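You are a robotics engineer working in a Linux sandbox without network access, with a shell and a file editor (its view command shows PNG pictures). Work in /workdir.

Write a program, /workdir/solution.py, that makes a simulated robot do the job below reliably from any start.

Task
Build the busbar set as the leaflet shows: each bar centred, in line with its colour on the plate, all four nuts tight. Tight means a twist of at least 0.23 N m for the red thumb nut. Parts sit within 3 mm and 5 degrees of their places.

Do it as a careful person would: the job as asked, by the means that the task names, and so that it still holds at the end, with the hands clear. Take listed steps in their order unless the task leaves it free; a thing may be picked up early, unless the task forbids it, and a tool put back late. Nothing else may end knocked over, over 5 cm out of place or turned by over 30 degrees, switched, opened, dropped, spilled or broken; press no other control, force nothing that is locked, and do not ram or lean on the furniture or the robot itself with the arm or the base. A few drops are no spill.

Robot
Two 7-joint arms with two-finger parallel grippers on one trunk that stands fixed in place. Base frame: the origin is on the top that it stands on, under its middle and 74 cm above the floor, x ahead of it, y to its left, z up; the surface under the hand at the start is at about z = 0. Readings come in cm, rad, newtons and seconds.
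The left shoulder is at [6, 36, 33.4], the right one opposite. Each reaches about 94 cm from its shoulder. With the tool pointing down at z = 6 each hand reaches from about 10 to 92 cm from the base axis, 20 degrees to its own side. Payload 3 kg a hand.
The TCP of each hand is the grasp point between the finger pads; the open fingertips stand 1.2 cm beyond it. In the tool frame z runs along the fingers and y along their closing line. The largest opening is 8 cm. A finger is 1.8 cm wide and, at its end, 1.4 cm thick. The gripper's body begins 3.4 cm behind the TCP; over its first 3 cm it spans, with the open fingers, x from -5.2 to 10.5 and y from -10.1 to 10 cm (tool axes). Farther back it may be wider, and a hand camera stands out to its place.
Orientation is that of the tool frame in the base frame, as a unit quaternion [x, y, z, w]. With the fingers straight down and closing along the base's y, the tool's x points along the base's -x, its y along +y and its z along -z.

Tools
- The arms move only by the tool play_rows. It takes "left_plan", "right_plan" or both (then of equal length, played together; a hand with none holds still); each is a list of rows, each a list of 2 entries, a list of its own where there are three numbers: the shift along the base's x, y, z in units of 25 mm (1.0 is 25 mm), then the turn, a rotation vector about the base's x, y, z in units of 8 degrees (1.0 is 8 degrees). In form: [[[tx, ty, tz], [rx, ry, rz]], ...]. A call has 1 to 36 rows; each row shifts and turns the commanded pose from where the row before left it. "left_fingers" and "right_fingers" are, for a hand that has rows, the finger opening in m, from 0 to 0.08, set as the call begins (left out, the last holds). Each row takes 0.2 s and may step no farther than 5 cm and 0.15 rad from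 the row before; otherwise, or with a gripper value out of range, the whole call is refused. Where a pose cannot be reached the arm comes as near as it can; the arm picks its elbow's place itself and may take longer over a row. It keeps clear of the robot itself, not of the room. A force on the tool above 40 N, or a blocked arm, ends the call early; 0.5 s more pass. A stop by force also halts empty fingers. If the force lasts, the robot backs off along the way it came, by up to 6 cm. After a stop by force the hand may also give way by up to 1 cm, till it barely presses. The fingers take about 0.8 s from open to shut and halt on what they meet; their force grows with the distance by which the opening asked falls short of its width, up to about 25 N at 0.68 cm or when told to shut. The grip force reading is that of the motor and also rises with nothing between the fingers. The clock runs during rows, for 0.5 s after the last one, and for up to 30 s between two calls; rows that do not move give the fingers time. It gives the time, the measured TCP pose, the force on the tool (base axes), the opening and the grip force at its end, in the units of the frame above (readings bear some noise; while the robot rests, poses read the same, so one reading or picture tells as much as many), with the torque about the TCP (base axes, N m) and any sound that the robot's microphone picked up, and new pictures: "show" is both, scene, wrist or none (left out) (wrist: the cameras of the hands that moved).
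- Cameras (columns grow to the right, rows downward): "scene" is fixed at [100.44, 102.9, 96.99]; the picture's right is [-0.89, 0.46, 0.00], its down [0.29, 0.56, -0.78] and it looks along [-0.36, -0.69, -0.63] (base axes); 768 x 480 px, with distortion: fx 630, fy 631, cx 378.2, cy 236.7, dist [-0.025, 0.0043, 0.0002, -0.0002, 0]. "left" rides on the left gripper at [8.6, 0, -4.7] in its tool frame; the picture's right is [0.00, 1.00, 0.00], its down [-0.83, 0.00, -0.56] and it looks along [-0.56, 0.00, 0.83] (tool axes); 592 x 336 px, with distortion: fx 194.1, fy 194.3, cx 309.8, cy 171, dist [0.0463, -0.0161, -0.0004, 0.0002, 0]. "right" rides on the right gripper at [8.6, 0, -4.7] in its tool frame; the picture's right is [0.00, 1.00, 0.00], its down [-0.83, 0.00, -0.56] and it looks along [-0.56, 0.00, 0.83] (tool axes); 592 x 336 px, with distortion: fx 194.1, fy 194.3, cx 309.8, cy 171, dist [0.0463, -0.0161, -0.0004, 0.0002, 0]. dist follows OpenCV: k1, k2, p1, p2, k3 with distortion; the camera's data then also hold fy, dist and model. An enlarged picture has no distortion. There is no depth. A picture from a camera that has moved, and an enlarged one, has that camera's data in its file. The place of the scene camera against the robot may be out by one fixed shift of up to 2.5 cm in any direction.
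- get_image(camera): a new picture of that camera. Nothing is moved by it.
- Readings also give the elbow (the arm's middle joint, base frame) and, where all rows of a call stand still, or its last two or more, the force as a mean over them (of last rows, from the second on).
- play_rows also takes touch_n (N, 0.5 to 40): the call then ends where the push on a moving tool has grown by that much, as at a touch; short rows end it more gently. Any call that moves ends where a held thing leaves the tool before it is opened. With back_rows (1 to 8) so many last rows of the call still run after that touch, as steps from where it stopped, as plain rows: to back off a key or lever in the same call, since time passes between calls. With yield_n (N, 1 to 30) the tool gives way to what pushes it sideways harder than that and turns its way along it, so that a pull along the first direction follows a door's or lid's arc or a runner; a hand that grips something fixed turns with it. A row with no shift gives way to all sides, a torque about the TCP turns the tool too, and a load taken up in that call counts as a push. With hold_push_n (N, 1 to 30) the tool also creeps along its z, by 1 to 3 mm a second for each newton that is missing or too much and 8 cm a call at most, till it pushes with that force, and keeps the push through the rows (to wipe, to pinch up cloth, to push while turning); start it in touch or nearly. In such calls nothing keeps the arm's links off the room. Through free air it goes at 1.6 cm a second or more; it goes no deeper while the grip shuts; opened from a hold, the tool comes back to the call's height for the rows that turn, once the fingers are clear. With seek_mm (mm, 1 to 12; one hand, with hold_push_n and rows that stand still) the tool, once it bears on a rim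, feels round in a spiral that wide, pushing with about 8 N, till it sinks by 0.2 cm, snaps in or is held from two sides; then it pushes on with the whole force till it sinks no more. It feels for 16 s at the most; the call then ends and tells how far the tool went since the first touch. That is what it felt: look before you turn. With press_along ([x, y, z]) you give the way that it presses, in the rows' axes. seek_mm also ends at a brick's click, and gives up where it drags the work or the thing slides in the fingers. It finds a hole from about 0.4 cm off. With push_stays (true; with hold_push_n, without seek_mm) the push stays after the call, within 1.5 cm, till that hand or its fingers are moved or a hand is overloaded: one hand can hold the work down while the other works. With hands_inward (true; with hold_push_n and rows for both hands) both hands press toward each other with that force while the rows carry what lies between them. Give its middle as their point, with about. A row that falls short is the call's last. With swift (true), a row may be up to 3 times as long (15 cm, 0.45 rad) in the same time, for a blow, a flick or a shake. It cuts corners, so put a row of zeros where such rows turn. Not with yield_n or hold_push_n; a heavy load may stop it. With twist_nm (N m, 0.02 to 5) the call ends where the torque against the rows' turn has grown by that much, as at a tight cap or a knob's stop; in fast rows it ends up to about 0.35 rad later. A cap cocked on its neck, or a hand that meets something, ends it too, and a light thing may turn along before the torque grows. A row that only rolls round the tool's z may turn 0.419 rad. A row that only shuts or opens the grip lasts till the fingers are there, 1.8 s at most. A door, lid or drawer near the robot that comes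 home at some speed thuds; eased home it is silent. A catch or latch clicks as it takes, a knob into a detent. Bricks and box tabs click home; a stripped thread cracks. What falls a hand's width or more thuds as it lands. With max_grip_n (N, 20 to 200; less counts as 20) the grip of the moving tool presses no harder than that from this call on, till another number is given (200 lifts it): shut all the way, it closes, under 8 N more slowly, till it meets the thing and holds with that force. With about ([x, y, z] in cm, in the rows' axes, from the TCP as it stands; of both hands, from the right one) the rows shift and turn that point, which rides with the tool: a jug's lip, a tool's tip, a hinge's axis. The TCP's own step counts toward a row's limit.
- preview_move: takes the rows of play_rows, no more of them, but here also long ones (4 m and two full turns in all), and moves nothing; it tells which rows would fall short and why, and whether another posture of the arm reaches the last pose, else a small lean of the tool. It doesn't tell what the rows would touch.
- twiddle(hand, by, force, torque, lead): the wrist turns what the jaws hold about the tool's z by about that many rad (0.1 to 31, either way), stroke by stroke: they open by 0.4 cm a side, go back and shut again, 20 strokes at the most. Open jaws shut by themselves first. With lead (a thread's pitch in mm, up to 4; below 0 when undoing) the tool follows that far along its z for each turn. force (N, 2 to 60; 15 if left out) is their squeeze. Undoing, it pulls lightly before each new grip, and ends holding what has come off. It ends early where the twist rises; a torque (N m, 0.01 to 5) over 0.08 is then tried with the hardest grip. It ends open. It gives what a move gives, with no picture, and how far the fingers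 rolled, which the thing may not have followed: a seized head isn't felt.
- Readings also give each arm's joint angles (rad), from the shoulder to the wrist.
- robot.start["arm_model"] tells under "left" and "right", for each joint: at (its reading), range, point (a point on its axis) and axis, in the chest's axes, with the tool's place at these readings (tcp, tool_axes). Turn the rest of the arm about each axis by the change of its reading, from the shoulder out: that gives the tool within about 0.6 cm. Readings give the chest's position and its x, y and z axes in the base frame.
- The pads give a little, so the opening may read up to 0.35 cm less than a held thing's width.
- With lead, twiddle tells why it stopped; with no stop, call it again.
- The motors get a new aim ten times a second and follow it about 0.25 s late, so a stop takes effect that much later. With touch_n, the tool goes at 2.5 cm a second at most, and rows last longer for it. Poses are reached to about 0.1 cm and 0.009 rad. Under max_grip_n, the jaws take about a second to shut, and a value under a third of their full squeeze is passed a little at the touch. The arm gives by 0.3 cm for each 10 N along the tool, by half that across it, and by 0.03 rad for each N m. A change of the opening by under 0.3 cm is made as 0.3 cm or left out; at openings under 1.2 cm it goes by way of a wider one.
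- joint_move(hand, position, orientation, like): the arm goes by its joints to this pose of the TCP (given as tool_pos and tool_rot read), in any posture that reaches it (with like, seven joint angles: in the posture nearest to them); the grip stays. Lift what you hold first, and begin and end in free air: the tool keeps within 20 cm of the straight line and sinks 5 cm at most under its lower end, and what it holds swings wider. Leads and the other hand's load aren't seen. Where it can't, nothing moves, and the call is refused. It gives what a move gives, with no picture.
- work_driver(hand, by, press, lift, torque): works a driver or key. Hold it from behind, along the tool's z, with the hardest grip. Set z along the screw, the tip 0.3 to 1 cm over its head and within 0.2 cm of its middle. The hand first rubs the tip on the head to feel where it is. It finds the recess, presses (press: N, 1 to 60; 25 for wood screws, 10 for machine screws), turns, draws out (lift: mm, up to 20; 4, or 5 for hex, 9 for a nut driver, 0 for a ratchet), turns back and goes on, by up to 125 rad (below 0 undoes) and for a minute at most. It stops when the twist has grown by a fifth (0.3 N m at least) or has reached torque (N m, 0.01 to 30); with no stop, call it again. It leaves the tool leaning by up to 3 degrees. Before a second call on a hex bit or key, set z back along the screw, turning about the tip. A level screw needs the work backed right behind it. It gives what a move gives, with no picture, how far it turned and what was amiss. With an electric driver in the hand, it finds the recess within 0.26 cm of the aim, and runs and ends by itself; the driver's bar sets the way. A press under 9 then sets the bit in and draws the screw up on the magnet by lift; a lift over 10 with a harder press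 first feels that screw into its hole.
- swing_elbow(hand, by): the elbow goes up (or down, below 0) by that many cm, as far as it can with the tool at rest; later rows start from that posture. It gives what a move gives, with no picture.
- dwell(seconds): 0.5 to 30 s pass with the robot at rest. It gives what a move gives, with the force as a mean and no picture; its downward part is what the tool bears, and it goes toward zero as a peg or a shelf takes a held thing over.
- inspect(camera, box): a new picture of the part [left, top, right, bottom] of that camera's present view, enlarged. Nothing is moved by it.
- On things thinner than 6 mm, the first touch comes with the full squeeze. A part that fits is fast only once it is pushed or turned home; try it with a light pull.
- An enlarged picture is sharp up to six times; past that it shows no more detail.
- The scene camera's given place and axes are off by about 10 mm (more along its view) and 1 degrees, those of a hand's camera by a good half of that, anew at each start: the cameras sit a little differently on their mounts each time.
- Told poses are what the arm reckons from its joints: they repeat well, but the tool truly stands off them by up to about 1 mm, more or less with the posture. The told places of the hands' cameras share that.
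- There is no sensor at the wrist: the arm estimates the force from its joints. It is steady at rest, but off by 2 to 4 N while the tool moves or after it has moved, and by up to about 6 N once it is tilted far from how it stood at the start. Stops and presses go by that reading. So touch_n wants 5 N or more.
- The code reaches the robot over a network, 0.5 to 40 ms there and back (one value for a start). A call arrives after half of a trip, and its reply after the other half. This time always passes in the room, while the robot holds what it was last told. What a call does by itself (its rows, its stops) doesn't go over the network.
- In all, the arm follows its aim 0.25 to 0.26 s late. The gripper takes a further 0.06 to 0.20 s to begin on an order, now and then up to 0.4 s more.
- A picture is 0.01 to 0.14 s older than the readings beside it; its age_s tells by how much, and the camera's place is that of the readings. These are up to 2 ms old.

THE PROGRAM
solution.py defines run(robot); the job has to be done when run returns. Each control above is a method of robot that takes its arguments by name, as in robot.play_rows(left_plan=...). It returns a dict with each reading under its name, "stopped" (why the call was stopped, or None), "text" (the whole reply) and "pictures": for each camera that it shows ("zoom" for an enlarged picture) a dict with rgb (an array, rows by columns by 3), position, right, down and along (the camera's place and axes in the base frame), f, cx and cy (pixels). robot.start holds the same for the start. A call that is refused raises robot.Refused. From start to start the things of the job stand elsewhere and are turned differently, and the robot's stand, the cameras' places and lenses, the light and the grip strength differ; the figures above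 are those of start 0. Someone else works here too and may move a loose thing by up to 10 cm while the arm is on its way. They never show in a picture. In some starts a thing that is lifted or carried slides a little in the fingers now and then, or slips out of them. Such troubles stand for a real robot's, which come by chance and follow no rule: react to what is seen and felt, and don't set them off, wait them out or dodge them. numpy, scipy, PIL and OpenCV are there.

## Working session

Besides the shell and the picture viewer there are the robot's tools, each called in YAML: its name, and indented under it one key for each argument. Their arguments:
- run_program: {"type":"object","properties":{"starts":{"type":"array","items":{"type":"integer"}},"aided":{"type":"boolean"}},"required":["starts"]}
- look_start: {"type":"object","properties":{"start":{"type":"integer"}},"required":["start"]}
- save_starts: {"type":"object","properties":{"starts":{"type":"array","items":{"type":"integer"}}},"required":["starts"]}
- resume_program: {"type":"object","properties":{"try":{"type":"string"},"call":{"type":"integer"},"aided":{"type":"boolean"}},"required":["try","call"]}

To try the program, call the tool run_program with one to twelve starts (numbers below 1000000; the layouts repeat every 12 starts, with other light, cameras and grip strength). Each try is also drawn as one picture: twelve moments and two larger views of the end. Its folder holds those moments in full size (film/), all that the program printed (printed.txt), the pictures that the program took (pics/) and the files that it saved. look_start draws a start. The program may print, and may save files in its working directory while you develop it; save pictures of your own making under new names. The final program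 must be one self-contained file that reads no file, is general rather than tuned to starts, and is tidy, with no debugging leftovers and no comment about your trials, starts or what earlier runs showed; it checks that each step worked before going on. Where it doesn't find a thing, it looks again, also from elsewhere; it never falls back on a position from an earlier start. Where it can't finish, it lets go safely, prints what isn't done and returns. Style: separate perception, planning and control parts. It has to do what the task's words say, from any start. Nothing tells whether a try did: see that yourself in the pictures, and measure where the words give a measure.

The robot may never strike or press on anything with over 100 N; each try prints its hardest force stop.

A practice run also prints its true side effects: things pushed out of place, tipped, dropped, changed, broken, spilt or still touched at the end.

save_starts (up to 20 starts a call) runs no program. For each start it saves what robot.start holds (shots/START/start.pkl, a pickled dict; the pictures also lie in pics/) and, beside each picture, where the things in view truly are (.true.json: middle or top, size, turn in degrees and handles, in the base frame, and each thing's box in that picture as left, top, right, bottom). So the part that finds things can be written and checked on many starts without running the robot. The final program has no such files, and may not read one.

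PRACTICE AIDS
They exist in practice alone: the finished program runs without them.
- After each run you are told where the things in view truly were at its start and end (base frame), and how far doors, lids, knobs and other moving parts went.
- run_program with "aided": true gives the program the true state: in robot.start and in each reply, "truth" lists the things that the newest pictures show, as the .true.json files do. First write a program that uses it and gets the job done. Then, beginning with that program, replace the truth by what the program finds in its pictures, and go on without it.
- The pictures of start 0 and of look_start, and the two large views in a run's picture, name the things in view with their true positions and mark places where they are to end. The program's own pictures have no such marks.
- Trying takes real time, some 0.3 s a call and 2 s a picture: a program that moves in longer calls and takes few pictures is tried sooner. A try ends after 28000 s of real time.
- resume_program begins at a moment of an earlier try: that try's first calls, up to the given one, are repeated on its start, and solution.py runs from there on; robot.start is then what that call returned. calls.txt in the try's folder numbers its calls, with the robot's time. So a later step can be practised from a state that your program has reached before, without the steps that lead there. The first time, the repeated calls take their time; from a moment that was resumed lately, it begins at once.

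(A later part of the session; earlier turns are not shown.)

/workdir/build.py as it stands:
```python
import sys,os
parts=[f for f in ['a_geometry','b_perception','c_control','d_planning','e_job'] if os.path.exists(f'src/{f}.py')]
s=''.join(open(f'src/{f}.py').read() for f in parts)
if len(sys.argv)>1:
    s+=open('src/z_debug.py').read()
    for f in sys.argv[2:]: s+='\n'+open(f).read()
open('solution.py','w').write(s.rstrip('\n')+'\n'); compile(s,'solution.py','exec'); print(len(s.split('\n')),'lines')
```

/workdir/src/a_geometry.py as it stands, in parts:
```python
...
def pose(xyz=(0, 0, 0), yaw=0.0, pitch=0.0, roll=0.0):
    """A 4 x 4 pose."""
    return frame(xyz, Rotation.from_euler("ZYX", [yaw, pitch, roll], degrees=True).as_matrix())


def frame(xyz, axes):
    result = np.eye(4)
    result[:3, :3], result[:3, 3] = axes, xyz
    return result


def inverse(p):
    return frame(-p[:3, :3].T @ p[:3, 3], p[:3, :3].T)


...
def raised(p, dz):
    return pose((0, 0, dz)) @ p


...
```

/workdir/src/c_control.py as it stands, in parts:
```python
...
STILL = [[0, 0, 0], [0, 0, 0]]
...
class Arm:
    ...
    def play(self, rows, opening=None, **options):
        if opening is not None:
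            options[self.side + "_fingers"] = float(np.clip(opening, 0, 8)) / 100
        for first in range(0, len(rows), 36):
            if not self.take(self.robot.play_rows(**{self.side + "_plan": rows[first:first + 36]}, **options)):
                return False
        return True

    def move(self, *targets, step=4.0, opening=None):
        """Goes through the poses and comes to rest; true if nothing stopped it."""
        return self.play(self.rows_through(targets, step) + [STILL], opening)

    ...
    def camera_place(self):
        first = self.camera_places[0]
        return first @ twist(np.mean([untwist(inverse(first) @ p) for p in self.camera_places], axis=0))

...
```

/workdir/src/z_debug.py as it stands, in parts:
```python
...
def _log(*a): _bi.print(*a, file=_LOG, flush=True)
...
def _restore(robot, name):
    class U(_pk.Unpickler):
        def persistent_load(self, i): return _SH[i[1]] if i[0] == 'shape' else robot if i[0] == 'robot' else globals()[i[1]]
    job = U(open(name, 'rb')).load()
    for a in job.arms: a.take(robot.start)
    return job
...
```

```bash
cd /workdir && wc -l src/*; sed -n '/===== fill/,$p' runs/009_start0/log.txt | cut -c1-190
```

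```text
  333 src/a_geometry.py
  330 src/b_perception.py
  123 src/c_control.py
  121 src/d_planning.py
  247 src/e_job.py
   90 src/z_debug.py
 1244 total
===== fill call 32 real 75 right support
  > approach call 32 real 75 left (66.04,6.48,0.02|-81.95,0.09,0.03) hold[0.   0.   2.75] open4.10 room0.62
    #33 t74.0 r (45.00,-48.05,30.02|45.18,0.11,0.04) w8.00 F[-0.1  0.4 -0.4] M[ 0.07 -0.13 -0.01]  
    #34 t77.6 l (66.04,6.36,15.94|-81.59,14.19,-0.10) w8.00 F[-0.3  1.5  0.7] M[-0.18 -0.09  0.25]  
    view 15 left f185 noise 2.0 approach
      fit support (60.32,7.30,-0.05|96.50,0.01,0.12) q0.91 c1.00 s1.00 e[0.01 0.02 0.04] d[-0.06  0.04 -0.05  0.12  0.01 -0.5 ]
      fit support (66.01,6.51,-0.03|97.99,0.00,0.00) q1.00 c0.99 s1.00 e[0.02 0.02 0.05] d[-0.01 -0.04 -0.03  0.    0.   -0.01]
      fit support (60.69,3.97,-0.08|96.49,-0.08,0.13) q0.58 c0.95 s1.00 e[0.03 0.02 0.06] d[-0.06 -0.05 -0.08  0.13 -0.08  0.82]
    #36 t80.7 l (66.04,6.53,7.20|-82.13,0.15,0.17) w4.10 F[-1.   0.1  1.6] M[ 0.15 -0.3   0.15]  
    view 16 left f198 noise 1.6 approach
      fit support (66.02,6.44,-0.01|-82.05,-0.04,0.00) q0.97 c0.94 s1.00 e[0.01 0.01 0.02] d[-0.   -0.01  0.02  0.   -0.03 -0.03]
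  > take call 37 real 84 left (66.02,6.44,-0.01|-82.05,-0.04,0.00) hold[0.   0.   2.75] open4.10 room0.60
    #38 t81.8 l (66.04,6.45,4.55|-82.13,-0.24,-0.10) w4.10 F[-1.8 -0.3  0.9] M[ 0.22 -0.33  0.13]  
    #39 t83.4 l (66.03,6.45,2.76|-82.13,-0.24,-0.10) w4.10 F[-1.1  0.   1.2] M[ 0.08 -0.14  0.04]  
    #40 t84.5 l (66.03,6.47,2.76|-82.13,-0.24,-0.10) w2.77 F[-1.4  0.   1.2] M[-0.05 -0.19  0.01]  
        TRUTH brown support (66.0, 6.5, 3.7) -172.0 0
    #41 t86.1 l (66.02,6.47,5.18|-82.13,-0.24,-0.10) w2.77 F[-0.6 -0.6 -3.3] M[ 0.04 -0.21  0.12]  
  > insert call 41 real 88 right support
        TRUTH brown support (44.9, -5.3, 14.6) 100.0 0
    #42 t90.2 l (44.86,-5.29,16.05|-169.90,0.23,0.02) w2.77 F[ 0.2  0.2 -1.4] M[0.04 0.13 0.12]  
  > look_at_held call 42 real 93
    view 17 left f185 noise 0.8 look_at_held
      fit support (44.89,-5.31,13.23|-169.85,0.72,0.06) q0.96 c1.00 s0.60 e[0.01 0.02 0.02] d[-0.04  0.01 -0.03  0.07  0.44  0.06]
      fit support (44.89,-5.31,13.23|-169.84,0.77,0.06) q0.97 c1.00 s0.61 e[0.01 0.02 0.02] d[-0.01  0.01  0.06  0.08 -0.18  0.07]
      hold (-0.00,-0.01,2.80|-0.06,-0.44,-0.07)
        TRUTH brown support (44.9, -5.4, 9.9) 100.0 0
    #44 t93.1 l (44.86,-5.35,11.37|-170.36,-0.47,0.08) w2.77 F[-0.1 -0.2 -1.7] M[0.05 0.14 0.02]  
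  > align call 44 real 97  
  > look_at_held call 44 real 97
    view 18 left f185 noise 0.8 look_at_held
      fit support (44.85,-5.37,8.54|-170.33,-0.05,0.11) q0.95 c1.00 s0.60 e[0.01 0.02 0.02] d[ 0.   -0.   -0.   -0.01 -0.07  0.01]
      fit support (44.85,-5.37,8.53|-170.33,-0.04,0.11) q0.95 c1.00 s0.60 e[0.01 0.02 0.02] d[ 0.   -0.    0.05 -0.   -0.06  0.01]
      hold (-0.01,-0.01,2.81|-0.07,-0.37,-0.07)
      fit jig (43.39,3.03,1.25|10.08,-0.07,0.04) q0.93 c0.44 s0.56 e[0.01 0.01 0.01] d[ 0.01 -0.02 -0.05  0.01  0.01  0.23]
        TRUTH brown support (44.9, -5.3, 9.9) 100.0 0
    #46 t94.3 l (44.86,-5.36,11.32|-169.90,-0.21,-0.25) w2.77 F[-1.   0.2 -1.4] M[-0.02  0.    0.02]  
  > look_at_held call 46 real 99
    view 19 left f185 noise 0.8 look_at_held
      fit support (44.87,-5.34,8.51|-169.82,0.22,-0.30) q0.94 c1.00 s0.60 e[0.01 0.02 0.02] d[-0.   -0.    0.   -0.02 -0.02  0.  ]
      fit support (44.87,-5.34,8.51|-169.83,0.24,-0.29) q0.96 c1.00 s0.60 e[0.01 0.02 0.02] d[-0.   -0.    0.05 -0.01  0.    0.  ]
      hold (-0.00,-0.01,2.80|-0.07,-0.36,-0.05)
      fit jig (43.42,3.03,1.28|10.05,-0.07,0.07) q0.94 c0.49 s0.56 e[0.01 0.01 0.01] d[ 0.04 -0.02 -0.02  0.04  0.01  0.2 ]
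    #48 t95.4 l (44.86,-5.35,11.36|-169.90,-0.47,0.07) w2.77 F[-1.5 -0.4 -1.6] M[ 0.06 -0.01  0.03]  
  > look_at_held call 48 real 100
    view 20 left f185 noise 0.8 look_at_held
      fit support (44.86,-5.37,8.54|-169.84,-0.10,0.09) q0.95 c1.00 s0.60 e[0.01 0.02 0.02] d[ 0.    0.    0.   -0.02 -0.02  0.  ]
      fit support (44.86,-5.37,8.54|-169.84,-0.08,0.09) q0.94 c1.00 s0.60 e[0.01 0.02 0.02] d[ 0.    0.    0.05 -0.02  0.    0.  ]
      hold (-0.01,-0.01,2.80|-0.07,-0.34,-0.03)
      fit jig (43.42,3.02,1.27|10.03,-0.06,0.06) q0.92 c0.46 s0.55 e[0.01 0.01 0.01] d[ 0.04 -0.03 -0.03  0.03  0.01  0.18]
        TRUTH brown support (44.9, -5.3, 9.8) 100.0 0
    #50 t96.5 l (44.89,-5.27,11.31|-169.90,-0.20,-0.36) w2.77 F[-0.6 -0.3 -1.2] M[0.05 0.09 0.02]  
  > look_at_held call 50 real 102
        TRUTH brown support (44.9, -5.2, 9.9) 100.0 0
    view 21 left f185 noise 0.8 look_at_held
      fit support (44.94,-5.26,8.48|-169.84,0.25,-0.34) q0.94 c1.00 s0.60 e[0.01 0.02 0.02] d[-0.01 -0.   -0.   -0.01  0.02 -0.01]
      fit support (44.94,-5.26,8.48|-169.84,0.25,-0.34) q0.94 c1.00 s0.60 e[0.01 0.02 0.02] d[-0.01 -0.   -0.   -0.01  0.02 -0.01]
      hold (-0.00,-0.01,2.81|-0.07,-0.36,-0.02)
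      fit jig (43.45,3.05,1.29|10.04,-0.05,0.02) q0.93 c0.45 s0.56 e[0.01 0.01 0.01] d[ 0.07 -0.   -0.01 -0.01  0.02  0.19]
    #52 t97.6 l (44.92,-5.36,11.38|-170.36,-0.47,0.08) w2.77 F[-1.7  0.2 -1.2] M[-0.01  0.04  0.03]  
  > look_at_held call 52 real 103
    view 22 left f185 noise 0.8 look_at_held
      fit support (44.91,-5.38,8.57|-170.34,-0.06,0.05) q0.95 c1.00 s0.60 e[0.01 0.02 0.02] d[ 0.    0.   -0.   -0.02  0.02  0.  ]
      fit support (44.91,-5.38,8.57|-170.34,-0.06,0.05) q0.97 c1.00 s0.60 e[0.01 0.02 0.02] d[ 0.    0.    0.05 -0.02  0.02  0.  ]
      hold (-0.00,-0.01,2.81|-0.07,-0.38,-0.00)
      fit jig (43.41,3.01,1.28|10.06,-0.06,0.06) q0.93 c0.50 s0.57 e[0.01 0.01 0.01] d[ 0.03 -0.04 -0.02  0.03  0.01  0.22]
    #54 t98.8 l (44.91,-5.35,11.32|-169.90,-0.47,0.07) w2.77 F[-1.1  0.7 -1.4] M[-0.06  0.07 -0.01]  
        TRUTH brown support (44.9, -5.4, 8.7) 100.0 0
    #55 t100.5 l (44.88,-5.36,10.14|-169.90,-0.20,-0.36) w2.77 F[ 0.4 -0.1 -0.3] M[0.02 0.15 0.14]  
        TRUTH brown support (44.9, -5.4, 7.6) 100.0 0
    #56 t101.9 l (44.88,-5.39,9.07|-169.90,-0.20,-0.36) w2.79 F[-0.3 -0.4  0.1] M[0.06 0.06 0.07] STOP stopped in row 4 : TOUCH 
        TRUTH brown support (44.9, -5.3, 10.2) 100.0 0
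    #57 t103.3 l (44.85,-5.28,11.60|-169.90,-0.15,0.45) w2.77 F[-1.4 -1.2 -1.8] M[ 0.01 -0.08 -0.01]  
    #58 t104.2 l (44.86,-5.30,11.36|-170.36,-0.46,-0.04) w2.77 F[-2.1 -0.7 -0.7] M[-0.03 -0.22  0.06]  
  > align call 58 real 111  
  > look_at_held call 58 real 111
    view 23 left f185 noise 0.8 look_at_held
      fit support (44.86,-5.30,8.54|-170.40,-0.16,0.00) q0.92 c1.00 s0.60 e[0.01 0.02 0.02] d[ 0.01 -0.    0.02 -0.01 -0.06 -0.07]
      fit support (44.86,-5.30,8.54|-170.40,-0.13,-0.01) q0.89 c1.00 s0.60 e[0.01 0.02 0.02] d[ 0.04  0.    0.06 -0.02 -0.7  -0.07]
      hold (-0.01,-0.01,2.79|0.00,-0.32,0.00)
      fit jig (43.42,3.03,1.27|10.06,-0.05,0.03) q0.93 c0.47 s0.56 e[0.01 0.01 0.01] d[ 0.04 -0.02 -0.03 -0.    0.03  0.22]
    #60 t105.3 l (44.86,-5.44,11.33|-169.90,-0.20,-0.36) w2.77 F[-1.1 -0.3  0.2] M[-0.1  -0.19  0.07]  
  > look_at_held call 60 real 112
    view 24 left f185 noise 0.8 look_at_held
      fit support (44.88,-5.40,8.54|-169.92,0.14,-0.38) q0.95 c1.00 s0.60 e[0.01 0.02 0.02] d[-0.   -0.   -0.   -0.   -0.01 -0.  ]
      fit support (44.88,-5.40,8.54|-169.92,0.14,-0.38) q0.95 c1.00 s0.60 e[0.01 0.02 0.02] d[-0.   -0.   -0.   -0.   -0.01 -0.  ]
      hold (-0.01,-0.01,2.79|0.00,-0.31,0.00)
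      fit jig (43.43,3.02,1.29|10.04,-0.06,0.06) q0.93 c0.51 s0.56 e[0.01 0.01 0.01] d[ 0.05 -0.03 -0.01  0.03  0.01  0.2 ]
        TRUTH brown support (44.9, -5.3, 10.0) 100.0 0
    #62 t106.5 l (44.91,-5.32,11.38|-169.90,-0.12,0.10) w2.77 F[ 0.1 -1.5  0.1] M[ 0.06 -0.09  0.12]  
  > look_at_held call 62 real 114
    view 25 left f185 noise 0.8 look_at_held
      fit support (44.93,-5.35,8.56|-169.93,0.22,0.06) q0.94 c1.00 s0.60 e[0.01 0.02 0.02] d[-0.    0.   -0.   -0.01 -0.   -0.  ]
      fit support (44.93,-5.35,8.56|-169.93,0.22,0.06) q0.94 c1.00 s0.60 e[0.01 0.02 0.02] d[-0.    0.   -0.   -0.01 -0.   -0.  ]
      hold (-0.01,-0.01,2.79|0.01,-0.31,0.01)
      fit jig (43.44,3.01,1.28|10.06,-0.07,0.02) q0.95 c0.41 s0.56 e[0.01 0.01 0.01] d[ 0.05 -0.04 -0.02 -0.02  0.01  0.22]
        TRUTH brown support (44.9, -5.3, 8.6) 100.0 0
    #64 t108.4 l (44.88,-5.33,10.07|-169.90,-0.12,0.10) w2.77 F[-0.6 -1.3 -0.5] M[ 0.21 -0.12  0.11]  
    #65 t109.9 l (44.87,-5.37,9.00|-170.02,-0.12,0.10) w2.79 F[-0.2 -0.8 -1. ] M[-0.01 -0.05  0.11] STOP stopped in row 5 : TOUCH 
        TRUTH brown support (45.0, -5.3, 10.2) 100.0 1
    #66 t111.3 l (44.98,-5.35,11.65|-169.90,-0.56,-0.16) w2.77 F[-0.4  0.3 -2.7] M[-0.02 -0.06  0.13]  
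        TRUTH brown support (44.8, -5.3, 9.9) 100.0 0
    #67 t112.2 l (44.81,-5.29,11.34|-169.90,-0.24,0.09) w2.77 F[ 0.2 -1.6 -1.4] M[0.23 0.01 0.15]  
  > align call 67 real 121  
  > look_at_held call 67 real 121
    view 26 left f185 noise 0.8 look_at_held
      fit support (44.83,-5.31,8.55|-169.88,0.06,0.01) q0.93 c1.00 s0.59 e[0.01 0.02 0.02] d[ 0.01  0.    0.02 -0.02 -0.12  0.05]
      fit support (44.83,-5.31,8.55|-169.88,0.06,0.01) q0.93 c1.00 s0.59 e[0.01 0.02 0.02] d[ 0.01  0.    0.02 -0.02 -0.12  0.05]
      hold (-0.01,-0.01,2.77|-0.04,-0.19,0.03)
      fit jig (43.44,3.00,1.26|10.06,-0.04,0.05) q0.94 c0.51 s0.56 e[0.01 0.01 0.01] d[ 0.05 -0.05 -0.04  0.02  0.04  0.22]
    #69 t113.3 l (44.89,-5.33,11.28|-169.90,-0.24,0.09) w2.77 F[ 0.2 -0.8 -2.2] M[0.1  0.04 0.17]  
  > look_at_held call 69 real 123
    view 27 left f185 noise 0.8 look_at_held
      fit support (44.90,-5.34,8.49|-169.91,0.06,0.03) q0.98 c1.00 s0.60 e[0.01 0.02 0.02] d[-0.   -0.   -0.    0.01  0.01 -0.01]
      fit support (44.90,-5.34,8.49|-169.91,0.07,0.03) q0.97 c1.00 s0.60 e[0.01 0.02 0.02] d[-0.   -0.    0.04  0.01  0.02 -0.01]
      hold (-0.01,-0.01,2.78|-0.03,-0.20,0.02)
      fit jig (43.41,3.03,1.26|10.05,-0.05,0.03) q0.94 c0.48 s0.56 e[0.01 0.01 0.01] d[ 0.03 -0.02 -0.04  0.    0.03  0.2 ]
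        TRUTH brown support (44.9, -5.3, 8.7) 100.0 0
    #71 t115.3 l (44.90,-5.33,10.11|-170.36,-0.23,-0.02) w2.77 F[-0.9  0.   1. ] M[-0.04 -0.17  0.16]  
        TRUTH brown support (44.9, -5.4, 7.7) 100.0 0
    #72 t116.8 l (44.90,-5.42,9.04|-170.36,-0.24,0.09) w2.79 F[-1.6  0.4 -1.9] M[ 0.01 -0.21  0.19] STOP stopped in row 5 : TOUCH 
    #73 t118.2 l (44.90,-5.26,11.59|-169.90,0.03,-0.34) w2.77 F[-0.8  0.1 -2.7] M[ 0.13 -0.06  0.07]  
## the support does not go into its seat
```

```bash
cd /workdir && ls runs/00[2-6]_start1; cat showlog.py; sed -n 1,200p runs/006_start1/solution.py | tail -70
```

```text
runs/003_start1:
calls.txt
film.png
printed.txt
solution.py

runs/004_start1:
calls.txt
film.png
log.pkl
printed.txt
solution.py

runs/005_start1:
calls.txt
film.png
printed.txt
solution.py

runs/006_start1:
calls.txt
film.png
printed.txt
solution.py
import sys,pickle,numpy as np,cv2
from PIL import Image
L=pickle.load(open(sys.argv[1],'rb')); tags=sys.argv[3].split(','); cols=int(sys.argv[4]) if len(sys.argv)>4 else 3
ims=[]
for i,p in enumerate(L):
    if 'box' in p and (p['tag'] in tags or str(i) in tags):
        im=cv2.resize(p['rgb'],(592,335),interpolation=cv2.INTER_AREA)
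        cv2.putText(im,f"{i}",(5,18),0,0.6,(0,255,255),2); ims.append(im)
while len(ims)%cols: ims.append(np.zeros_like(ims[0]))
Image.fromarray(np.vstack([np.hstack(ims[i:i+cols]) for i in range(0,len(ims),cols)])).save(sys.argv[2])
        s.log.append(p); return p
    def image(s,h,tag=''):
        r=s.robot.get_image(camera=h)
        p=dict(r['pictures'][h]); p['hand']=h; p['tag']=tag
        if h!='scene': p['tp'],p['tR']=s.pose(h); p['q']=s.r[h+'_joint angles']
        s.log.append(p); return p
    def save(s,name='log.pkl'):
        pickle.dump(s.log,open(name,'wb'))
class Dev2(Dev):
    def __init__(s,robot):
        super().__init__(robot); s.cmd={h:s.pose(h) for h in('left','right')}
    def go(s,h,p,Rm,step=3.0,rstep=0.13,quiet=False,still=0,fingers=None,**kw):
        p0,R0=s.cmd[h]; p=np.array(p,float)
        d=p-p0; w=R.from_matrix(Rm@R0.T).as_rotvec()
        n=int(max(1,np.ceil(np.linalg.norm(d)/step),np.ceil(np.linalg.norm(w)/rstep)))
        rows=[[list(map(float,d/n/2.5)),list(map(float,np.degrees(w)/n/8))]]*n+[[[0,0,0],[0,0,0]]]*still
        if fingers is not None: kw[h+'_fingers']=fingers/100
        while rows:
            s.r=s.robot.play_rows(**{h+'_plan':rows[:36]},**kw); rows=rows[36:]
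            if s.r['stopped']: break
        p1,R1=s.pose(h)
        s.cmd[h]=(p1,R1) if s.r['stopped'] else (p,Rm)
        extra=[l for l in s.r['text'].split('\n') if not l.startswith(('left','right','time','chest'))]
        if not quiet: print('go',h,np.round(p,2),'err',np.round(p1-p,2),np.round(np.degrees(R.from_matrix(R1@Rm.T).as_rotvec()),2),s.r['stopped'],'F',s.r[h+'_wrist_force'],'w',s.r[h+'_grip_width'],s.r[h+'_finger_force'],'t',s.r['time'],extra)
    def grip(s,h,w,**kw): s.go(h,*s.cmd[h],fingers=w,**kw)
    def up(s,h,z,**kw):
        p,Rm=s.cmd[h]; s.go(h,[p[0],p[1],z],Rm,**kw)
def run(robot):
    d=Dev2(robot)
    d.go('left',[45,45,30],rot())
    h='right'
    d.go(h,[50,-30,25],rot(90))
    for k in range(4): d.go(h,[50,-30,25],rot(90))
    for k in range(4): d.go(h,[50,-30,24.9-.1*k],rot(90))
    for k in range(4): d.go(h,[50,-30,24-1*k],rot(90),step=.3)
    for k in range(4): d.go(h,[50,-30,20-1*k],rot(90),step=.3,touch_n=8)
    for k in range(3): d.go(h,[50,-30,16-1*k],rot(90),step=.3,still=5)
    for w in (8,4,1.5,0): 
        d.grip(h,w); d.zoom(h,[0,0,592,336],'fingers'); d.zoom(h,[210,222,410,336],'fingers')
    def J(u,v,z,h):
        x,y,a={'right':(44.446,-7.282,-0.075),'left':(44.427,-7.335,-0.071)}[h]
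        return np.array([x+u*np.cos(a)-v*np.sin(a),y+u*np.sin(a)+v*np.cos(a),1.4+z]),np.degrees(a)
    def pics(h,tag):
        d.zoom(h,[0,0,592,336],tag); d.zoom(h,[10,0,592,330],tag+'b') if 0 else None
    def sc(tag): d.zoom('scene',[270,120,510,290],tag)
    def do(h,tag,pick,pyaw,opening,u,v,zs,dyaw,zh,rel):
        print('---',tag)
        d.go(h,[pick[0],pick[1],12],rot(pyaw),fingers=opening)
        d.go(h,pick,rot(pyaw),step=1.5,touch_n=10)
        d.grip(h,0); pics(h,tag)
        d.up(h,14,step=1.5); pics(h,tag)
        P,a=J(u,v,zs,h)
        d.go(h,[P[0],P[1],14],rot(a+dyaw))
        d.up(h,P[2]+zh,step=1.5); pics(h,tag); sc(tag)
        d.up(h,P[2]-.4,step=.3,touch_n=10); pics(h,tag); sc(tag)
        d.grip(h,rel); d.up(h,14,step=1.5)
    do(h,'sup',[59.54,-8.5,2.75],85.6,3.7,0,-8.5,2.75,0,7.2,3.7)
    do(h,'sup2',[65.3,-9.05,2.75],79,3.7,0,8.5,2.75,0,7.2,3.7)
    a=np.radians(4.3)
    for i,(k,u) in enumerate([(0,-5.1),(2,-1.7),(-1,1.7),(1,5.1)]):
        do(h,'bar' if i==0 else 'bar2',[47.3+4.2*k*np.cos(a),-44.85+4.2*k*np.sin(a),2.75],94.3,1.8,u,0,3.75,90,1.5,1.5)
    for i,(k,u) in enumerate([(-2,-3.4),(-3,0),(-4,3.4)]):
        do(h,'barr' if i==0 else 'barr2',[47.3+4.2*k*np.cos(a),-44.85+4.2*k*np.sin(a),5.65],94.3,1.8,u,0,5.25,90,1.5,1.3)
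    d.go(h,[45,-45,25],rot(90))
    h='left'
    d.go(h,[45,25,20],rot(-90))
    do(h,'clamp',[46.97+.03,26.66+1.7,2.25],-90.9,3.8,-1.7,-8.5,5.25,0,4.2,3.6)
    do(h,'clamp2',[36.4+1.7*np.sin(np.radians(15)),27+1.7*np.cos(np.radians(15)),2.25],-105,3.8,-1.7,8.5,5.25,0,4.2,3.6)
    do(h,'shroud',[60.48,20.69,1.9],-99,3,0,0,6.9,-90,2.2,2.8)
    d.save()
```

```bash
cd /workdir && grep -n -E "^---|changed by" runs/006_start1/printed.txt | sed 's/the force on the tool changed.*F /TOUCH F /' | cut -c1-170; sed -n 2,22p runs/006_start1/printed.txt | cut -c1-100; grep -A9 -E "^--- (sup|clamp)" runs/006_start1/printed.txt | grep -v changed | cut -c1-130 | head -0; python3 tmp/vw.py 009_start0 27
```

```text
26:--- sup
28:go right [59.54 -8.5   2.75] err [-0.02 -0.03  1.08] [0.17 0.16 0.19] stopped in row 7 (right hand): TOUCH F [-0.1, 1.0, -1.1] w 3.71 0.1 t 39.0 ["stopped in row 7 (ri
36:--- sup2
43:go right [45.08  1.19  3.75] err [ 0.01 -0.01  6.89] [-0.22  0.24 -0.29] stopped in row 5 (right hand): TOUCH F [0.0, 1.3, -3.1] w 2.8 24.7 t 70.3 ["stopped in row 5 (
46:--- bar
56:--- bar2
66:--- bar2
76:--- bar2
86:--- barr
93:go right [41.06 -7.03  6.25] err [ 0.02 -0.13  0.69] [0.09 0.24 0.32] stopped in row 7 (right hand): TOUCH F [-0.3, -0.3, -2.4] w 0.17 24.8 t 170.4 ["stopped in row 7 
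96:--- barr2
106:--- barr2
118:--- clamp
125:go left [ 42.13 -15.69   6.25] err [ 0.17 -0.17  3.93] [ 0.12  0.11 -0.06] stopped in row 5 (left hand): TOUCH F [0.7, 0.3, 0.3] w 2.76 24.6 t 233.7 ["stopped in row 
128:--- clamp2
135:go left [43.33  1.26  6.25] err [-0.05 -0.01  2.39] [-0.12 -0.23 -0.17] stopped in row 11 (left hand): TOUCH F [-0.9, -0.7, 1.2] w 2.76 24.9 t 253.8 ["stopped in row 
138:--- shroud
145:go left [44.43 -7.34  7.9 ] err [0.06 0.03 3.06] [-0.41 -0.23  0.18] stopped in row 3 (left hand): TOUCH F [-0.1, -2.5, 1.5] w 1.57 24.7 t 272.2 ["stopped in row 3 (l
go right [ 50. -30.  25.] err [-0.05 -0.06  0.  ] [0.24 0.08 0.16] None F [0.9, 0.7, -2.4] w 8.01 0.
go right [ 50. -30.  25.] err [-0.07 -0.07  0.  ] [0.24 0.08 0.  ] None F [0.8, 0.7, -2.4] w 8.01 0.
go right [ 50. -30.  25.] err [-0.07 -0.07  0.  ] [0.24 0.08 0.  ] None F [0.9, 0.6, -2.3] w 8.01 0.
go right [ 50. -30.  25.] err [-0.07 -0.07  0.  ] [0.24 0.08 0.  ] None F [0.8, 0.7, -2.4] w 8.01 0.
go right [ 50. -30.  25.] err [-0.07 -0.07  0.  ] [0.24 0.08 0.  ] None F [0.8, 0.7, -2.4] w 8.01 0.
go right [ 50.  -30.   24.9] err [-0.05 -0.07 -0.02] [0.24 0.08 0.  ] None F [1.1, 0.4, -1.9] w 8.01
go right [ 50.  -30.   24.8] err [-0.08 -0.09 -0.03] [0.24 0.08 0.  ] None F [1.4, 0.6, -1.7] w 8.01
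go right [ 50.  -30.   24.7] err [-0.07 -0.06 -0.02] [0.24 0.08 0.  ] None F [1.8, 1.3, -1.8] w 8.01
go right [ 50.  -30.   24.6] err [-0.09 -0.06 -0.05] [0.24 0.08 0.  ] None F [1.3, 1.2, -1.7] w 8.01
go right [ 50. -30.  24.] err [-0.06 -0.02  0.01] [0.24 0.08 0.  ] None F [1.3, 2.2, -2.0] w 8.01 0.
go right [ 50. -30.  23.] err [-0.07 -0.01 -0.06] [0.24 0.08 0.  ] None F [2.4, 1.0, -2.3] w 8.01 0.
go right [ 50. -30.  22.] err [-0.01  0.    0.02] [0.24 0.08 0.  ] None F [1.2, 0.9, -2.9] w 8.01 0.
go right [ 50. -30.  21.] err [-0.05 -0.02  0.  ] [0.24 0.08 0.  ] None F [0.2, 1.2, -3.2] w 8.01 0.
go right [ 50. -30.  20.] err [-0.05 -0.02 -0.06] [0.24 0.08 0.  ] None F [0.0, 0.9, -1.8] w 8.01 0.
go right [ 50. -30.  19.] err [-0.01  0.    0.01] [0.24 0.08 0.  ] None F [-0.7, -1.1, -1.0] w 8.01 
go right [ 50. -30.  18.] err [ 0.   -0.04 -0.04] [0.24 0.08 0.  ] None F [-0.8, 0.2, -1.4] w 8.01 0
go right [ 50. -30.  17.] err [ 0.01 -0.03 -0.05] [0.24 0.08 0.  ] None F [-1.0, 0.4, 0.2] w 8.01 0.
go right [ 50. -30.  16.] err [-0.03 -0.07  0.04] [0.24 0.08 0.  ] None F [-0.8, 0.7, -1.0] w 8.01 0
go right [ 50. -30.  15.] err [ 0.   -0.06  0.03] [0.24 0.08 0.  ] None F [-0.1, -0.3, -1.5] w 8.01 
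go right [ 50. -30.  14.] err [ 0.02 -0.05 -0.03] [0.41 0.08 0.  ] None F [0.4, 1.1, -1.7] w 8.01 0.
go right [ 50. -30.  14.] err [ 0.02 -0.05 -0.03] [0.41 0.08 0.  ] None F [0.4, 1.0, -1.7] w 8.01 0.
```

View /workdir/tmp/m.png

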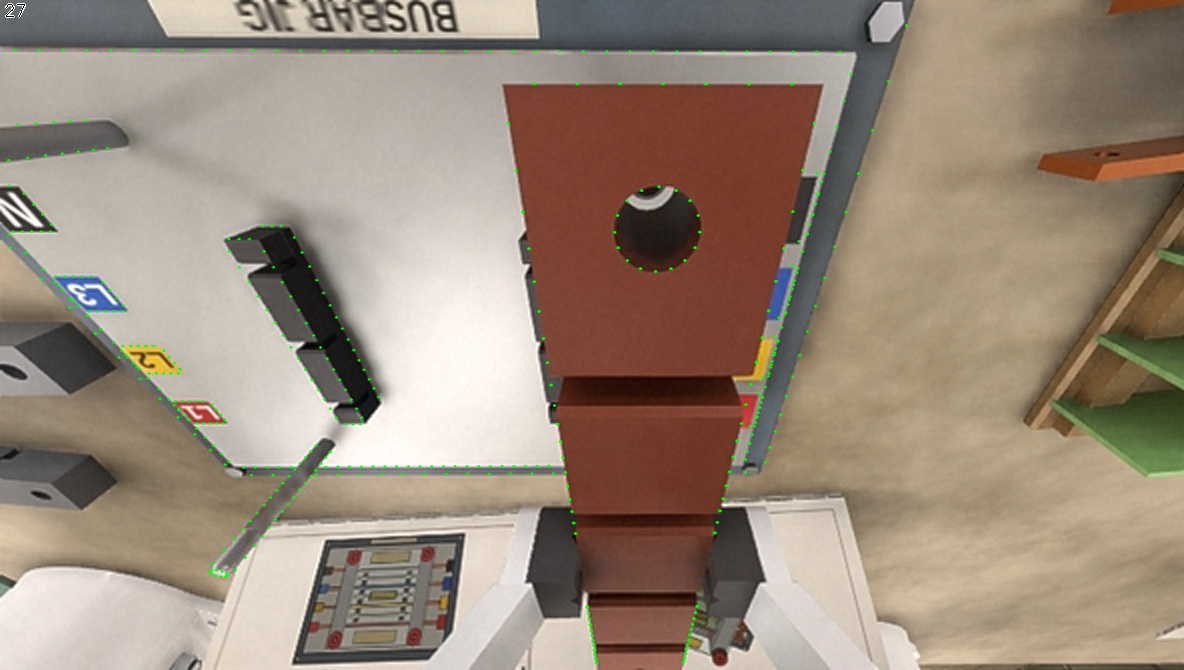

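```bash
cd /workdir && cat > exp.py <<'E'
def _main(robot):
    job=_restore(robot,'/workdir/runs/009_start0/state32.pkl'); a=job.arms[0]
    def cam():
        pic=robot.inspect(camera='left',box=[280,150,340,190])['pictures']['zoom']
        return frame(pic['position'],Rotation.from_matrix(np.array([pic[k] for k in ('right','down','along')]).T).as_matrix())@inverse(a.camera_place())
    p0=cam(); cmd=np.zeros(6)
    def step(d):
        nonlocal cmd
        d=np.array(d,float); cmd=cmd+d
        a.play([[(d[:3]/2.5).tolist(),(np.degrees(d[3:])/8).tolist()],STILL])
        f=lambda p: np.r_[p[:3,3]-p0[:3,3],np.degrees(Rotation.from_matrix(p[:3,:3]@p0[:3,:3].T).as_rotvec())]
        _log('EXP cmd',cmd*[1,1,1,57.3,57.3,57.3],'cam',f(cam()),'read',f(a.pose)[:3],a.reply['left_joint angles'])
    for k in range(8): step([0,0,0,0,0,.002])
    for k in range(8): step([0,0,0,0,0,-.002])
    for k in range(7): step([.02,0,0,0,0,0])
    for k in range(7): step([-.02,0,0,0,0,0])
    for k in range(6): step([0,0,0,.002,0,0])
    for k in range(6): step([0,0,0,-.002,0,0])
    for k in range(3): step([0,0,.5,0,0,0])
    for k in range(3): step([0,0,-.5,0,0,0])
E
python3 build.py debug exp.py
```

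```text
1266 lines
```

resume_program:
  try: "009_start0"
  call: 69

```text
start 0: the program ran to its end; ended at 161 s after 97 calls; force stops 0; side effects: bb low1 is still touched; picture: runs/010_start0/film.png
truly, at the start (base frame, cm): brown support middle [66.0, 6.5, 1.3], turned -172.0 degrees; grey clamp middle [36.9, 29.3, 1.0], turned -170.0 degrees; brown support middle [60.3, 7.3, 1.3], turned -173.0 degrees; grey clamp middle [27.7, 34.9, 1.0], turned 180.0 degrees; red busbar middle [61.7, -29.3, 1.8], turned 107.0 degrees; yellow busbar middle [69.7, -26.8, 1.8], turned 107.0 degrees; blue busbar middle [57.7, -30.6, 1.8], turned 107.0 degrees; black busbar middle [65.7, -28.1, 1.8], turned 107.0 degrees; phase barrier middle [53.7, -31.8, 3.1], turned 107.0 degrees; phase barrier middle [49.7, -33.1, 3.1], turned 107.0 degrees; phase barrier middle [45.7, -34.3, 3.1], turned 107.0 degrees; clear shroud middle [50.9, 35.0, 1.2], turned 87.0 degrees; red thumb nut middle [66.2, -6.5, 0.8], turned 95.0 degrees; red thumb nut middle [60.6, -5.4, 0.8], turned 100.0 degrees; red thumb nut middle [63.3, 19.8, 0.8], turned 95.0 degrees; red thumb nut middle [55.2, 20.4, 0.8], turned 100.0 degrees
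truly, at the end (base frame, cm): brown support middle [44.9, -5.3, 9.9], turned 100.0 degrees; grey clamp middle [36.9, 29.3, 1.0], turned -170.0 degrees; brown support middle [60.3, 7.3, 1.3], turned -173.0 degrees; grey clamp middle [27.7, 34.9, 1.0], turned 180.0 degrees; red busbar middle [61.7, -29.3, 1.8], turned 107.0 degrees; yellow busbar middle [69.7, -26.8, 1.8], turned 107.0 degrees; blue busbar middle [57.7, -30.6, 1.8], turned 107.0 degrees; black busbar middle [65.7, -28.1, 1.8], turned 107.0 degrees; phase barrier middle [53.7, -31.8, 3.1], turned 107.0 degrees; phase barrier middle [49.7, -33.1, 3.1], turned 107.0 degrees; phase barrier middle [45.7, -34.3, 3.1], turned 107.0 degrees; clear shroud middle [50.9, 35.0, 1.2], turned 87.0 degrees; red thumb nut middle [66.2, -6.5, 0.8], turned 95.0 degrees; red thumb nut middle [60.6, -5.4, 0.8], turned 100.0 degrees; red thumb nut middle [63.3, 19.8, 0.8], turned 95.0 degrees; red thumb nut middle [55.2, 20.4, 0.8], turned 100.0 degrees
 real 147
```

```bash
cd /workdir && d=$(ls -td runs/* | head -1); echo $d; grep -E "EXP|Error" $d/log.txt | sed 's/  */ /g'
```

```text
runs/010_start0
EXP cmd [0. 0. 0. 0. 0. 0.11] cam [-0. 0.01 0.01 0. 0. 0. ] read [0.01 0.02 0.04] [0.497, 0.417, 0.312, 2.154, -0.216, 0.6, -2.004]
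EXP cmd [0. 0. 0. 0. 0. 0.23] cam [-0. 0.01 0. 0. 0.01 0. ] read [0.01 0.02 0.04] [0.497, 0.417, 0.312, 2.154, -0.216, 0.6, -2.004]
EXP cmd [0. 0. 0. 0. 0. 0.34] cam [-0. 0. 0. 0. 0.01 0. ] read [0.01 0.02 0.04] [0.497, 0.417, 0.312, 2.154, -0.216, 0.6, -2.004]
EXP cmd [0. 0. 0. 0. 0. 0.46] cam [-0. 0. 0. 0. 0.01 0. ] read [0.01 0.02 0.04] [0.497, 0.417, 0.312, 2.154, -0.216, 0.6, -2.004]
EXP cmd [0. 0. 0. 0. 0. 0.57] cam [-0. 0. 0. 0. 0.01 0. ] read [0.01 0.02 0.04] [0.497, 0.417, 0.312, 2.154, -0.216, 0.6, -2.004]
EXP cmd [0. 0. 0. 0. 0. 0.69] cam [0.01 0.04 0.05 0.02 0.04 0.49] read [0.01 0.02 0.08] [0.497, 0.415, 0.311, 2.154, -0.215, 0.602, -1.995]
EXP cmd [0. 0. 0. 0. 0. 0.8] cam [0.02 0.04 0.05 0.01 0.03 0.49] read [0.01 0.02 0.08] [0.497, 0.417, 0.311, 2.154, -0.215, 0.602, -1.995]
EXP cmd [0. 0. 0. 0. 0. 0.92] cam [0.02 0.04 0.05 0.01 0.03 0.49] read [0.01 0.02 0.08] [0.497, 0.417, 0.311, 2.154, -0.215, 0.602, -1.995]
EXP cmd [0. 0. 0. 0. 0. 0.8] cam [0.02 0.04 0.05 0.01 0.03 0.49] read [0.01 0.02 0.08] [0.497, 0.417, 0.311, 2.154, -0.215, 0.602, -1.995]
EXP cmd [0. 0. 0. 0. 0. 0.69] cam [0.02 0.04 0.05 0.01 0.03 0.49] read [0.01 0.02 0.08] [0.497, 0.417, 0.311, 2.154, -0.215, 0.602, -1.995]
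EXP cmd [0. 0. 0. 0. 0. 0.57] cam [0.02 0.04 0.05 0.01 0.03 0.49] read [0.01 0.02 0.08] [0.497, 0.417, 0.311, 2.154, -0.215, 0.602, -1.995]
EXP cmd [0. 0. 0. 0. 0. 0.46] cam [ 0.01 0.04 0.08 0.01 0.04 -0.01] read [-0. -0. 0.09] [0.496, 0.415, 0.312, 2.154, -0.215, 0.602, -2.004]
EXP cmd [0. 0. 0. 0. 0. 0.34] cam [ 0.01 0.04 0.08 0.01 0.04 -0.01] read [-0. -0. 0.09] [0.496, 0.415, 0.312, 2.154, -0.215, 0.602, -2.004]
EXP cmd [0. 0. 0. 0. 0. 0.23] cam [ 0.01 0.04 0.08 0.01 0.04 -0.01] read [-0. -0. 0.09] [0.496, 0.415, 0.312, 2.154, -0.215, 0.602, -2.004]
EXP cmd [0. 0. 0. 0. 0. 0.11] cam [ 0.01 0.04 0.08 0.01 0.04 -0.01] read [-0. -0. 0.09] [0.496, 0.415, 0.312, 2.154, -0.215, 0.602, -2.004]
EXP cmd [0. 0. 0. 0. 0. 0.] cam [ 0.01 0.04 0.08 0.01 0.04 -0.01] read [-0. -0. 0.09] [0.496, 0.415, 0.312, 2.154, -0.215, 0.602, -2.004]
EXP cmd [0.02 0. 0. 0. 0. 0. ] cam [ 0.01 0.04 0.08 0.01 0.04 -0.01] read [-0. -0. 0.09] [0.496, 0.415, 0.312, 2.154, -0.215, 0.602, -2.004]
EXP cmd [0.04 0. 0. 0. 0. 0. ] cam [ 0.12 -0.02 0.01 0.01 0.03 -0.01] read [ 0.07 -0.04 0.05] [0.497, 0.419, 0.312, 2.15, -0.216, 0.602, -2.004]
EXP cmd [0.06 0. 0. 0. 0. 0. ] cam [ 0.12 -0.02 0.01 0.02 0.04 -0.01] read [ 0.07 -0.03 0.05] [0.497, 0.419, 0.312, 2.15, -0.216, 0.602, -2.004]
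EXP cmd [0.08 0. 0. 0. 0. 0. ] cam [ 0.12 -0.02 0.01 0.01 0.04 -0.01] read [ 0.07 -0.03 0.05] [0.497, 0.419, 0.312, 2.15, -0.216, 0.602, -2.004]
EXP cmd [0.1 0. 0. 0. 0. 0. ] cam [ 0.12 -0.02 0.01 0.02 0.04 -0.01] read [ 0.07 -0.03 0.05] [0.497, 0.419, 0.312, 2.15, -0.216, 0.602, -2.004]
EXP cmd [0.12 0. 0. 0. 0. 0. ] cam [ 0.12 -0.02 0.02 0.01 0.04 -0.01] read [ 0.07 -0.03 0.05] [0.497, 0.419, 0.312, 2.15, -0.216, 0.602, -2.004]
EXP cmd [0.14 0. 0. 0. 0. 0. ] cam [ 0.12 -0.02 0.01 0.02 0.04 -0.01] read [ 0.07 -0.03 0.05] [0.497, 0.419, 0.312, 2.15, -0.216, 0.602, -2.004]
EXP cmd [0.12 0. 0. 0. 0. 0. ] cam [ 0.12 -0.02 0.01 0.02 0.04 -0.01] read [ 0.07 -0.03 0.05] [0.497, 0.419, 0.312, 2.15, -0.216, 0.602, -2.004]
EXP cmd [0.1 0. 0. 0. 0. 0. ] cam [ 0.12 -0.02 0.01 0.01 0.03 -0.01] read [ 0.07 -0.03 0.05] [0.497, 0.419, 0.312, 2.15, -0.216, 0.602, -2.004]
EXP cmd [0.08 0. 0. 0. 0. 0. ] cam [ 0.12 -0.02 0.02 0.01 0.04 -0.01] read [ 0.07 -0.03 0.05] [0.497, 0.419, 0.312, 2.15, -0.216, 0.602, -2.004]
EXP cmd [0.06 0. 0. 0. 0. 0. ] cam [ 0.12 -0.02 0.01 0.01 0.03 -0.01] read [ 0.07 -0.03 0.05] [0.497, 0.419, 0.312, 2.15, -0.216, 0.602, -2.004]
EXP cmd [0.04 0. 0. 0. 0. 0. ] cam [ 0.12 -0.02 0.01 0.02 0.04 -0.01] read [ 0.07 -0.03 0.05] [0.497, 0.419, 0.312, 2.15, -0.216, 0.602, -2.004]
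EXP cmd [0.02 0. 0. 0. 0. 0. ] cam [ 0.12 -0.02 0.02 0.01 0.04 -0.01] read [ 0.07 -0.03 0.05] [0.497, 0.419, 0.312, 2.15, -0.216, 0.602, -2.004]
EXP cmd [-0. 0. 0. 0. 0. 0.] cam [ 0.01 0.01 0.06 0.01 0.03 -0. ] read [-0. 0.02 0.08] [0.496, 0.417, 0.312, 2.154, -0.216, 0.602, -2.004]
EXP cmd [-0. 0. 0. 0.11 0. 0. ] cam [ 0.01 0.01 0.06 0.01 0.03 -0. ] read [-0. 0.02 0.08] [0.496, 0.417, 0.312, 2.154, -0.216, 0.602, -2.004]
EXP cmd [-0. 0. 0. 0.23 0. 0. ] cam [ 0.01 0.01 0.06 0. 0.03 -0. ] read [-0. 0.01 0.08] [0.496, 0.417, 0.312, 2.154, -0.216, 0.602, -2.004]
EXP cmd [-0. 0. 0. 0.34 0. 0. ] cam [ 0.03 0.02 0.07 0.47 0.2 -0.33] read [ 0.01 -0.01 0.08] [0.497, 0.419, 0.312, 2.145, -0.22, 0.614, -2.005]
EXP cmd [-0. 0. 0. 0.46 0. 0. ] cam [ 0.03 0.01 0.08 0.46 0.19 -0.33] read [ 0.01 -0.02 0.09] [0.497, 0.419, 0.312, 2.147, -0.22, 0.614, -2.005]
EXP cmd [-0. 0. 0. 0.57 0. 0. ] cam [ 0.03 0.01 0.08 0.45 0.19 -0.33] read [ 0.01 -0.02 0.09] [0.497, 0.419, 0.312, 2.145, -0.22, 0.614, -2.005]
EXP cmd [-0. 0. 0. 0.69 0. 0. ] cam [ 0.01 -0.03 0.01 0.91 -0.03 -0.33] read [-0.01 -0.03 0. ] [0.506, 0.421, 0.307, 2.143, -0.23, 0.62, -1.995]
EXP cmd [-0. 0. 0. 0.57 0. 0. ] cam [ 0. -0.03 0.05 0.91 -0.03 -0.33] read [-0.01 -0.04 0.04] [0.506, 0.421, 0.307, 2.143, -0.229, 0.62, -1.995]
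EXP cmd [-0. 0. 0. 0.46 0. 0. ] cam [ 0.01 -0.01 0.07 0.46 0.21 -0.34] read [ 0.02 -0.02 0.1 ] [0.497, 0.419, 0.312, 2.145, -0.22, 0.614, -2.005]
EXP cmd [-0. 0. 0. 0.34 0. 0. ] cam [ 0.01 -0.01 0.06 0.45 0.21 -0.33] read [ 0.02 -0.02 0.1 ] [0.497, 0.419, 0.312, 2.145, -0.22, 0.614, -2.005]
EXP cmd [-0. 0. 0. 0.23 0. 0. ] cam [ 0.01 -0.01 0.06 0.45 0.21 -0.34] read [ 0.02 -0.02 0.1 ] [0.497, 0.419, 0.312, 2.145, -0.22, 0.614, -2.005]
EXP cmd [-0. 0. 0. 0.11 0. 0. ] cam [ 0.01 -0.02 0.06 0.46 0.21 -0.34] read [ 0.01 -0.03 0.1 ] [0.497, 0.419, 0.312, 2.145, -0.22, 0.614, -2.005]
EXP cmd [-0. 0. 0. 0. 0. 0.] cam [ 0.01 -0.02 0.07 0.46 0.21 -0.34] read [ 0.01 -0.03 0.1 ] [0.497, 0.419, 0.312, 2.145, -0.22, 0.614, -2.005]
EXP cmd [-0. 0. 0.5 0. 0. 0. ] cam [ 0.01 -0. 0.52 0.46 0.21 -0.33] read [-0. -0. 0.54] [0.494, 0.41, 0.318, 2.147, -0.215, 0.623, -2.009]
EXP cmd [-0. 0. 1. 0. 0. 0.] cam [ 0.02 -0.01 1.03 0.46 0.2 -0.33] read [ 0.02 -0. 1.06] [0.492, 0.398, 0.321, 2.147, -0.209, 0.634, -2.012]
EXP cmd [-0. 0. 1.5 0. 0. 0. ] cam [-0.02 0.02 1.51 0.46 0.22 -0.32] read [-0. 0.01 1.52] [0.489, 0.387, 0.325, 2.149, -0.204, 0.644, -2.016]
EXP cmd [-0. 0. 1. 0. 0. 0.] cam [ 0.02 -0.02 1.04 0.43 0.2 -0.33] read [-0.01 -0.01 1.03] [0.49, 0.398, 0.323, 2.147, -0.209, 0.634, -2.012]
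EXP cmd [-0. 0. 0.5 0. 0. 0. ] cam [ 0.01 0.01 0.6 0.46 0.19 -0.35] read [ 0.01 -0. 0.6 ] [0.492, 0.408, 0.319, 2.147, -0.215, 0.625, -2.007]
EXP cmd [-0. 0. 0. 0. 0. 0.] cam [ 0.01 -0.01 0.06 0.46 0.21 -0.33] read [ 0.02 -0.02 0.07] [0.494, 0.421, 0.316, 2.145, -0.222, 0.614, -2.004]
```

```bash
cd /workdir
cat > exp.py <<'E'
def _main(robot):
    job=_restore(robot,'/workdir/runs/009_start0/state32.pkl'); a=job.arms[0]
    home=a.pose.copy()
    for d in [(0,0,0),(.08,0,0),(0,.08,.4),(-.1,-.1,0),(.2,.1,0),(0,0,-.8)]:
        _log('EXP',d)
        a.move(home@pose((d[0],d[1],0),d[2]))
        a.play([STILL]*3,hold_push_n=8,seek_mm=2)
        if a.pose[2,3]>4.5: a.play([STILL]*3,hold_push_n=8,seek_mm=2)
        a.move(raised(a.pose,home[2,3]-a.pose[2,3]),step=1)
E
python3 build.py debug exp.py
```

```text
1255 lines
```

resume_program:
  try: "009_start0"
  call: 69

```text
start 0: the program ran to its end; ended at 251 s after 21 calls; force stops 0; side effects: none; picture: runs/011_start0/film.png
truly, at the start (base frame, cm): brown support middle [66.0, 6.5, 1.3], turned -172.0 degrees; grey clamp middle [36.9, 29.3, 1.0], turned -170.0 degrees; brown support middle [60.3, 7.3, 1.3], turned -173.0 degrees; grey clamp middle [27.7, 34.9, 1.0], turned 180.0 degrees; red busbar middle [61.7, -29.3, 1.8], turned 107.0 degrees; yellow busbar middle [69.7, -26.8, 1.8], turned 107.0 degrees; blue busbar middle [57.7, -30.6, 1.8], turned 107.0 degrees; black busbar middle [65.7, -28.1, 1.8], turned 107.0 degrees; phase barrier middle [53.7, -31.8, 3.1], turned 107.0 degrees; phase barrier middle [49.7, -33.1, 3.1], turned 107.0 degrees; phase barrier middle [45.7, -34.3, 3.1], turned 107.0 degrees; clear shroud middle [50.9, 35.0, 1.2], turned 87.0 degrees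; red thumb nut middle [66.2, -6.5, 0.8], turned 95.0 degrees; red thumb nut middle [60.6, -5.4, 0.8], turned 100.0 degrees; red thumb nut middle [63.3, 19.8, 0.8], turned 95.0 degrees; red thumb nut middle [55.2, 20.4, 0.8], turned 100.0 degrees
truly, at the end (base frame, cm): brown support middle [44.8, -5.3, 2.6], turned 100.0 degrees; grey clamp middle [36.9, 29.3, 1.0], turned -170.0 degrees; brown support middle [60.3, 7.3, 1.3], turned -173.0 degrees; grey clamp middle [27.7, 34.9, 1.0], turned 180.0 degrees; red busbar middle [61.7, -29.3, 1.8], turned 107.0 degrees; yellow busbar middle [69.7, -26.8, 1.8], turned 107.0 degrees; blue busbar middle [57.7, -30.6, 1.8], turned 107.0 degrees; black busbar middle [65.7, -28.1, 1.8], turned 107.0 degrees; phase barrier middle [53.7, -31.8, 3.1], turned 107.0 degrees; phase barrier middle [49.7, -33.1, 3.1], turned 107.0 degrees; phase barrier middle [45.7, -34.3, 3.1], turned 107.0 degrees; clear shroud middle [50.9, 35.0, 1.2], turned 87.0 degrees; red thumb nut middle [66.2, -6.5, 0.8], turned 95.0 degrees; red thumb nut middle [60.6, -5.4, 0.8], turned 100.0 degrees; red thumb nut middle [63.3, 19.8, 0.8], turned 95.0 degrees; red thumb nut middle [55.2, 20.4, 0.8], turned 100.0 degrees
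 real 151
```

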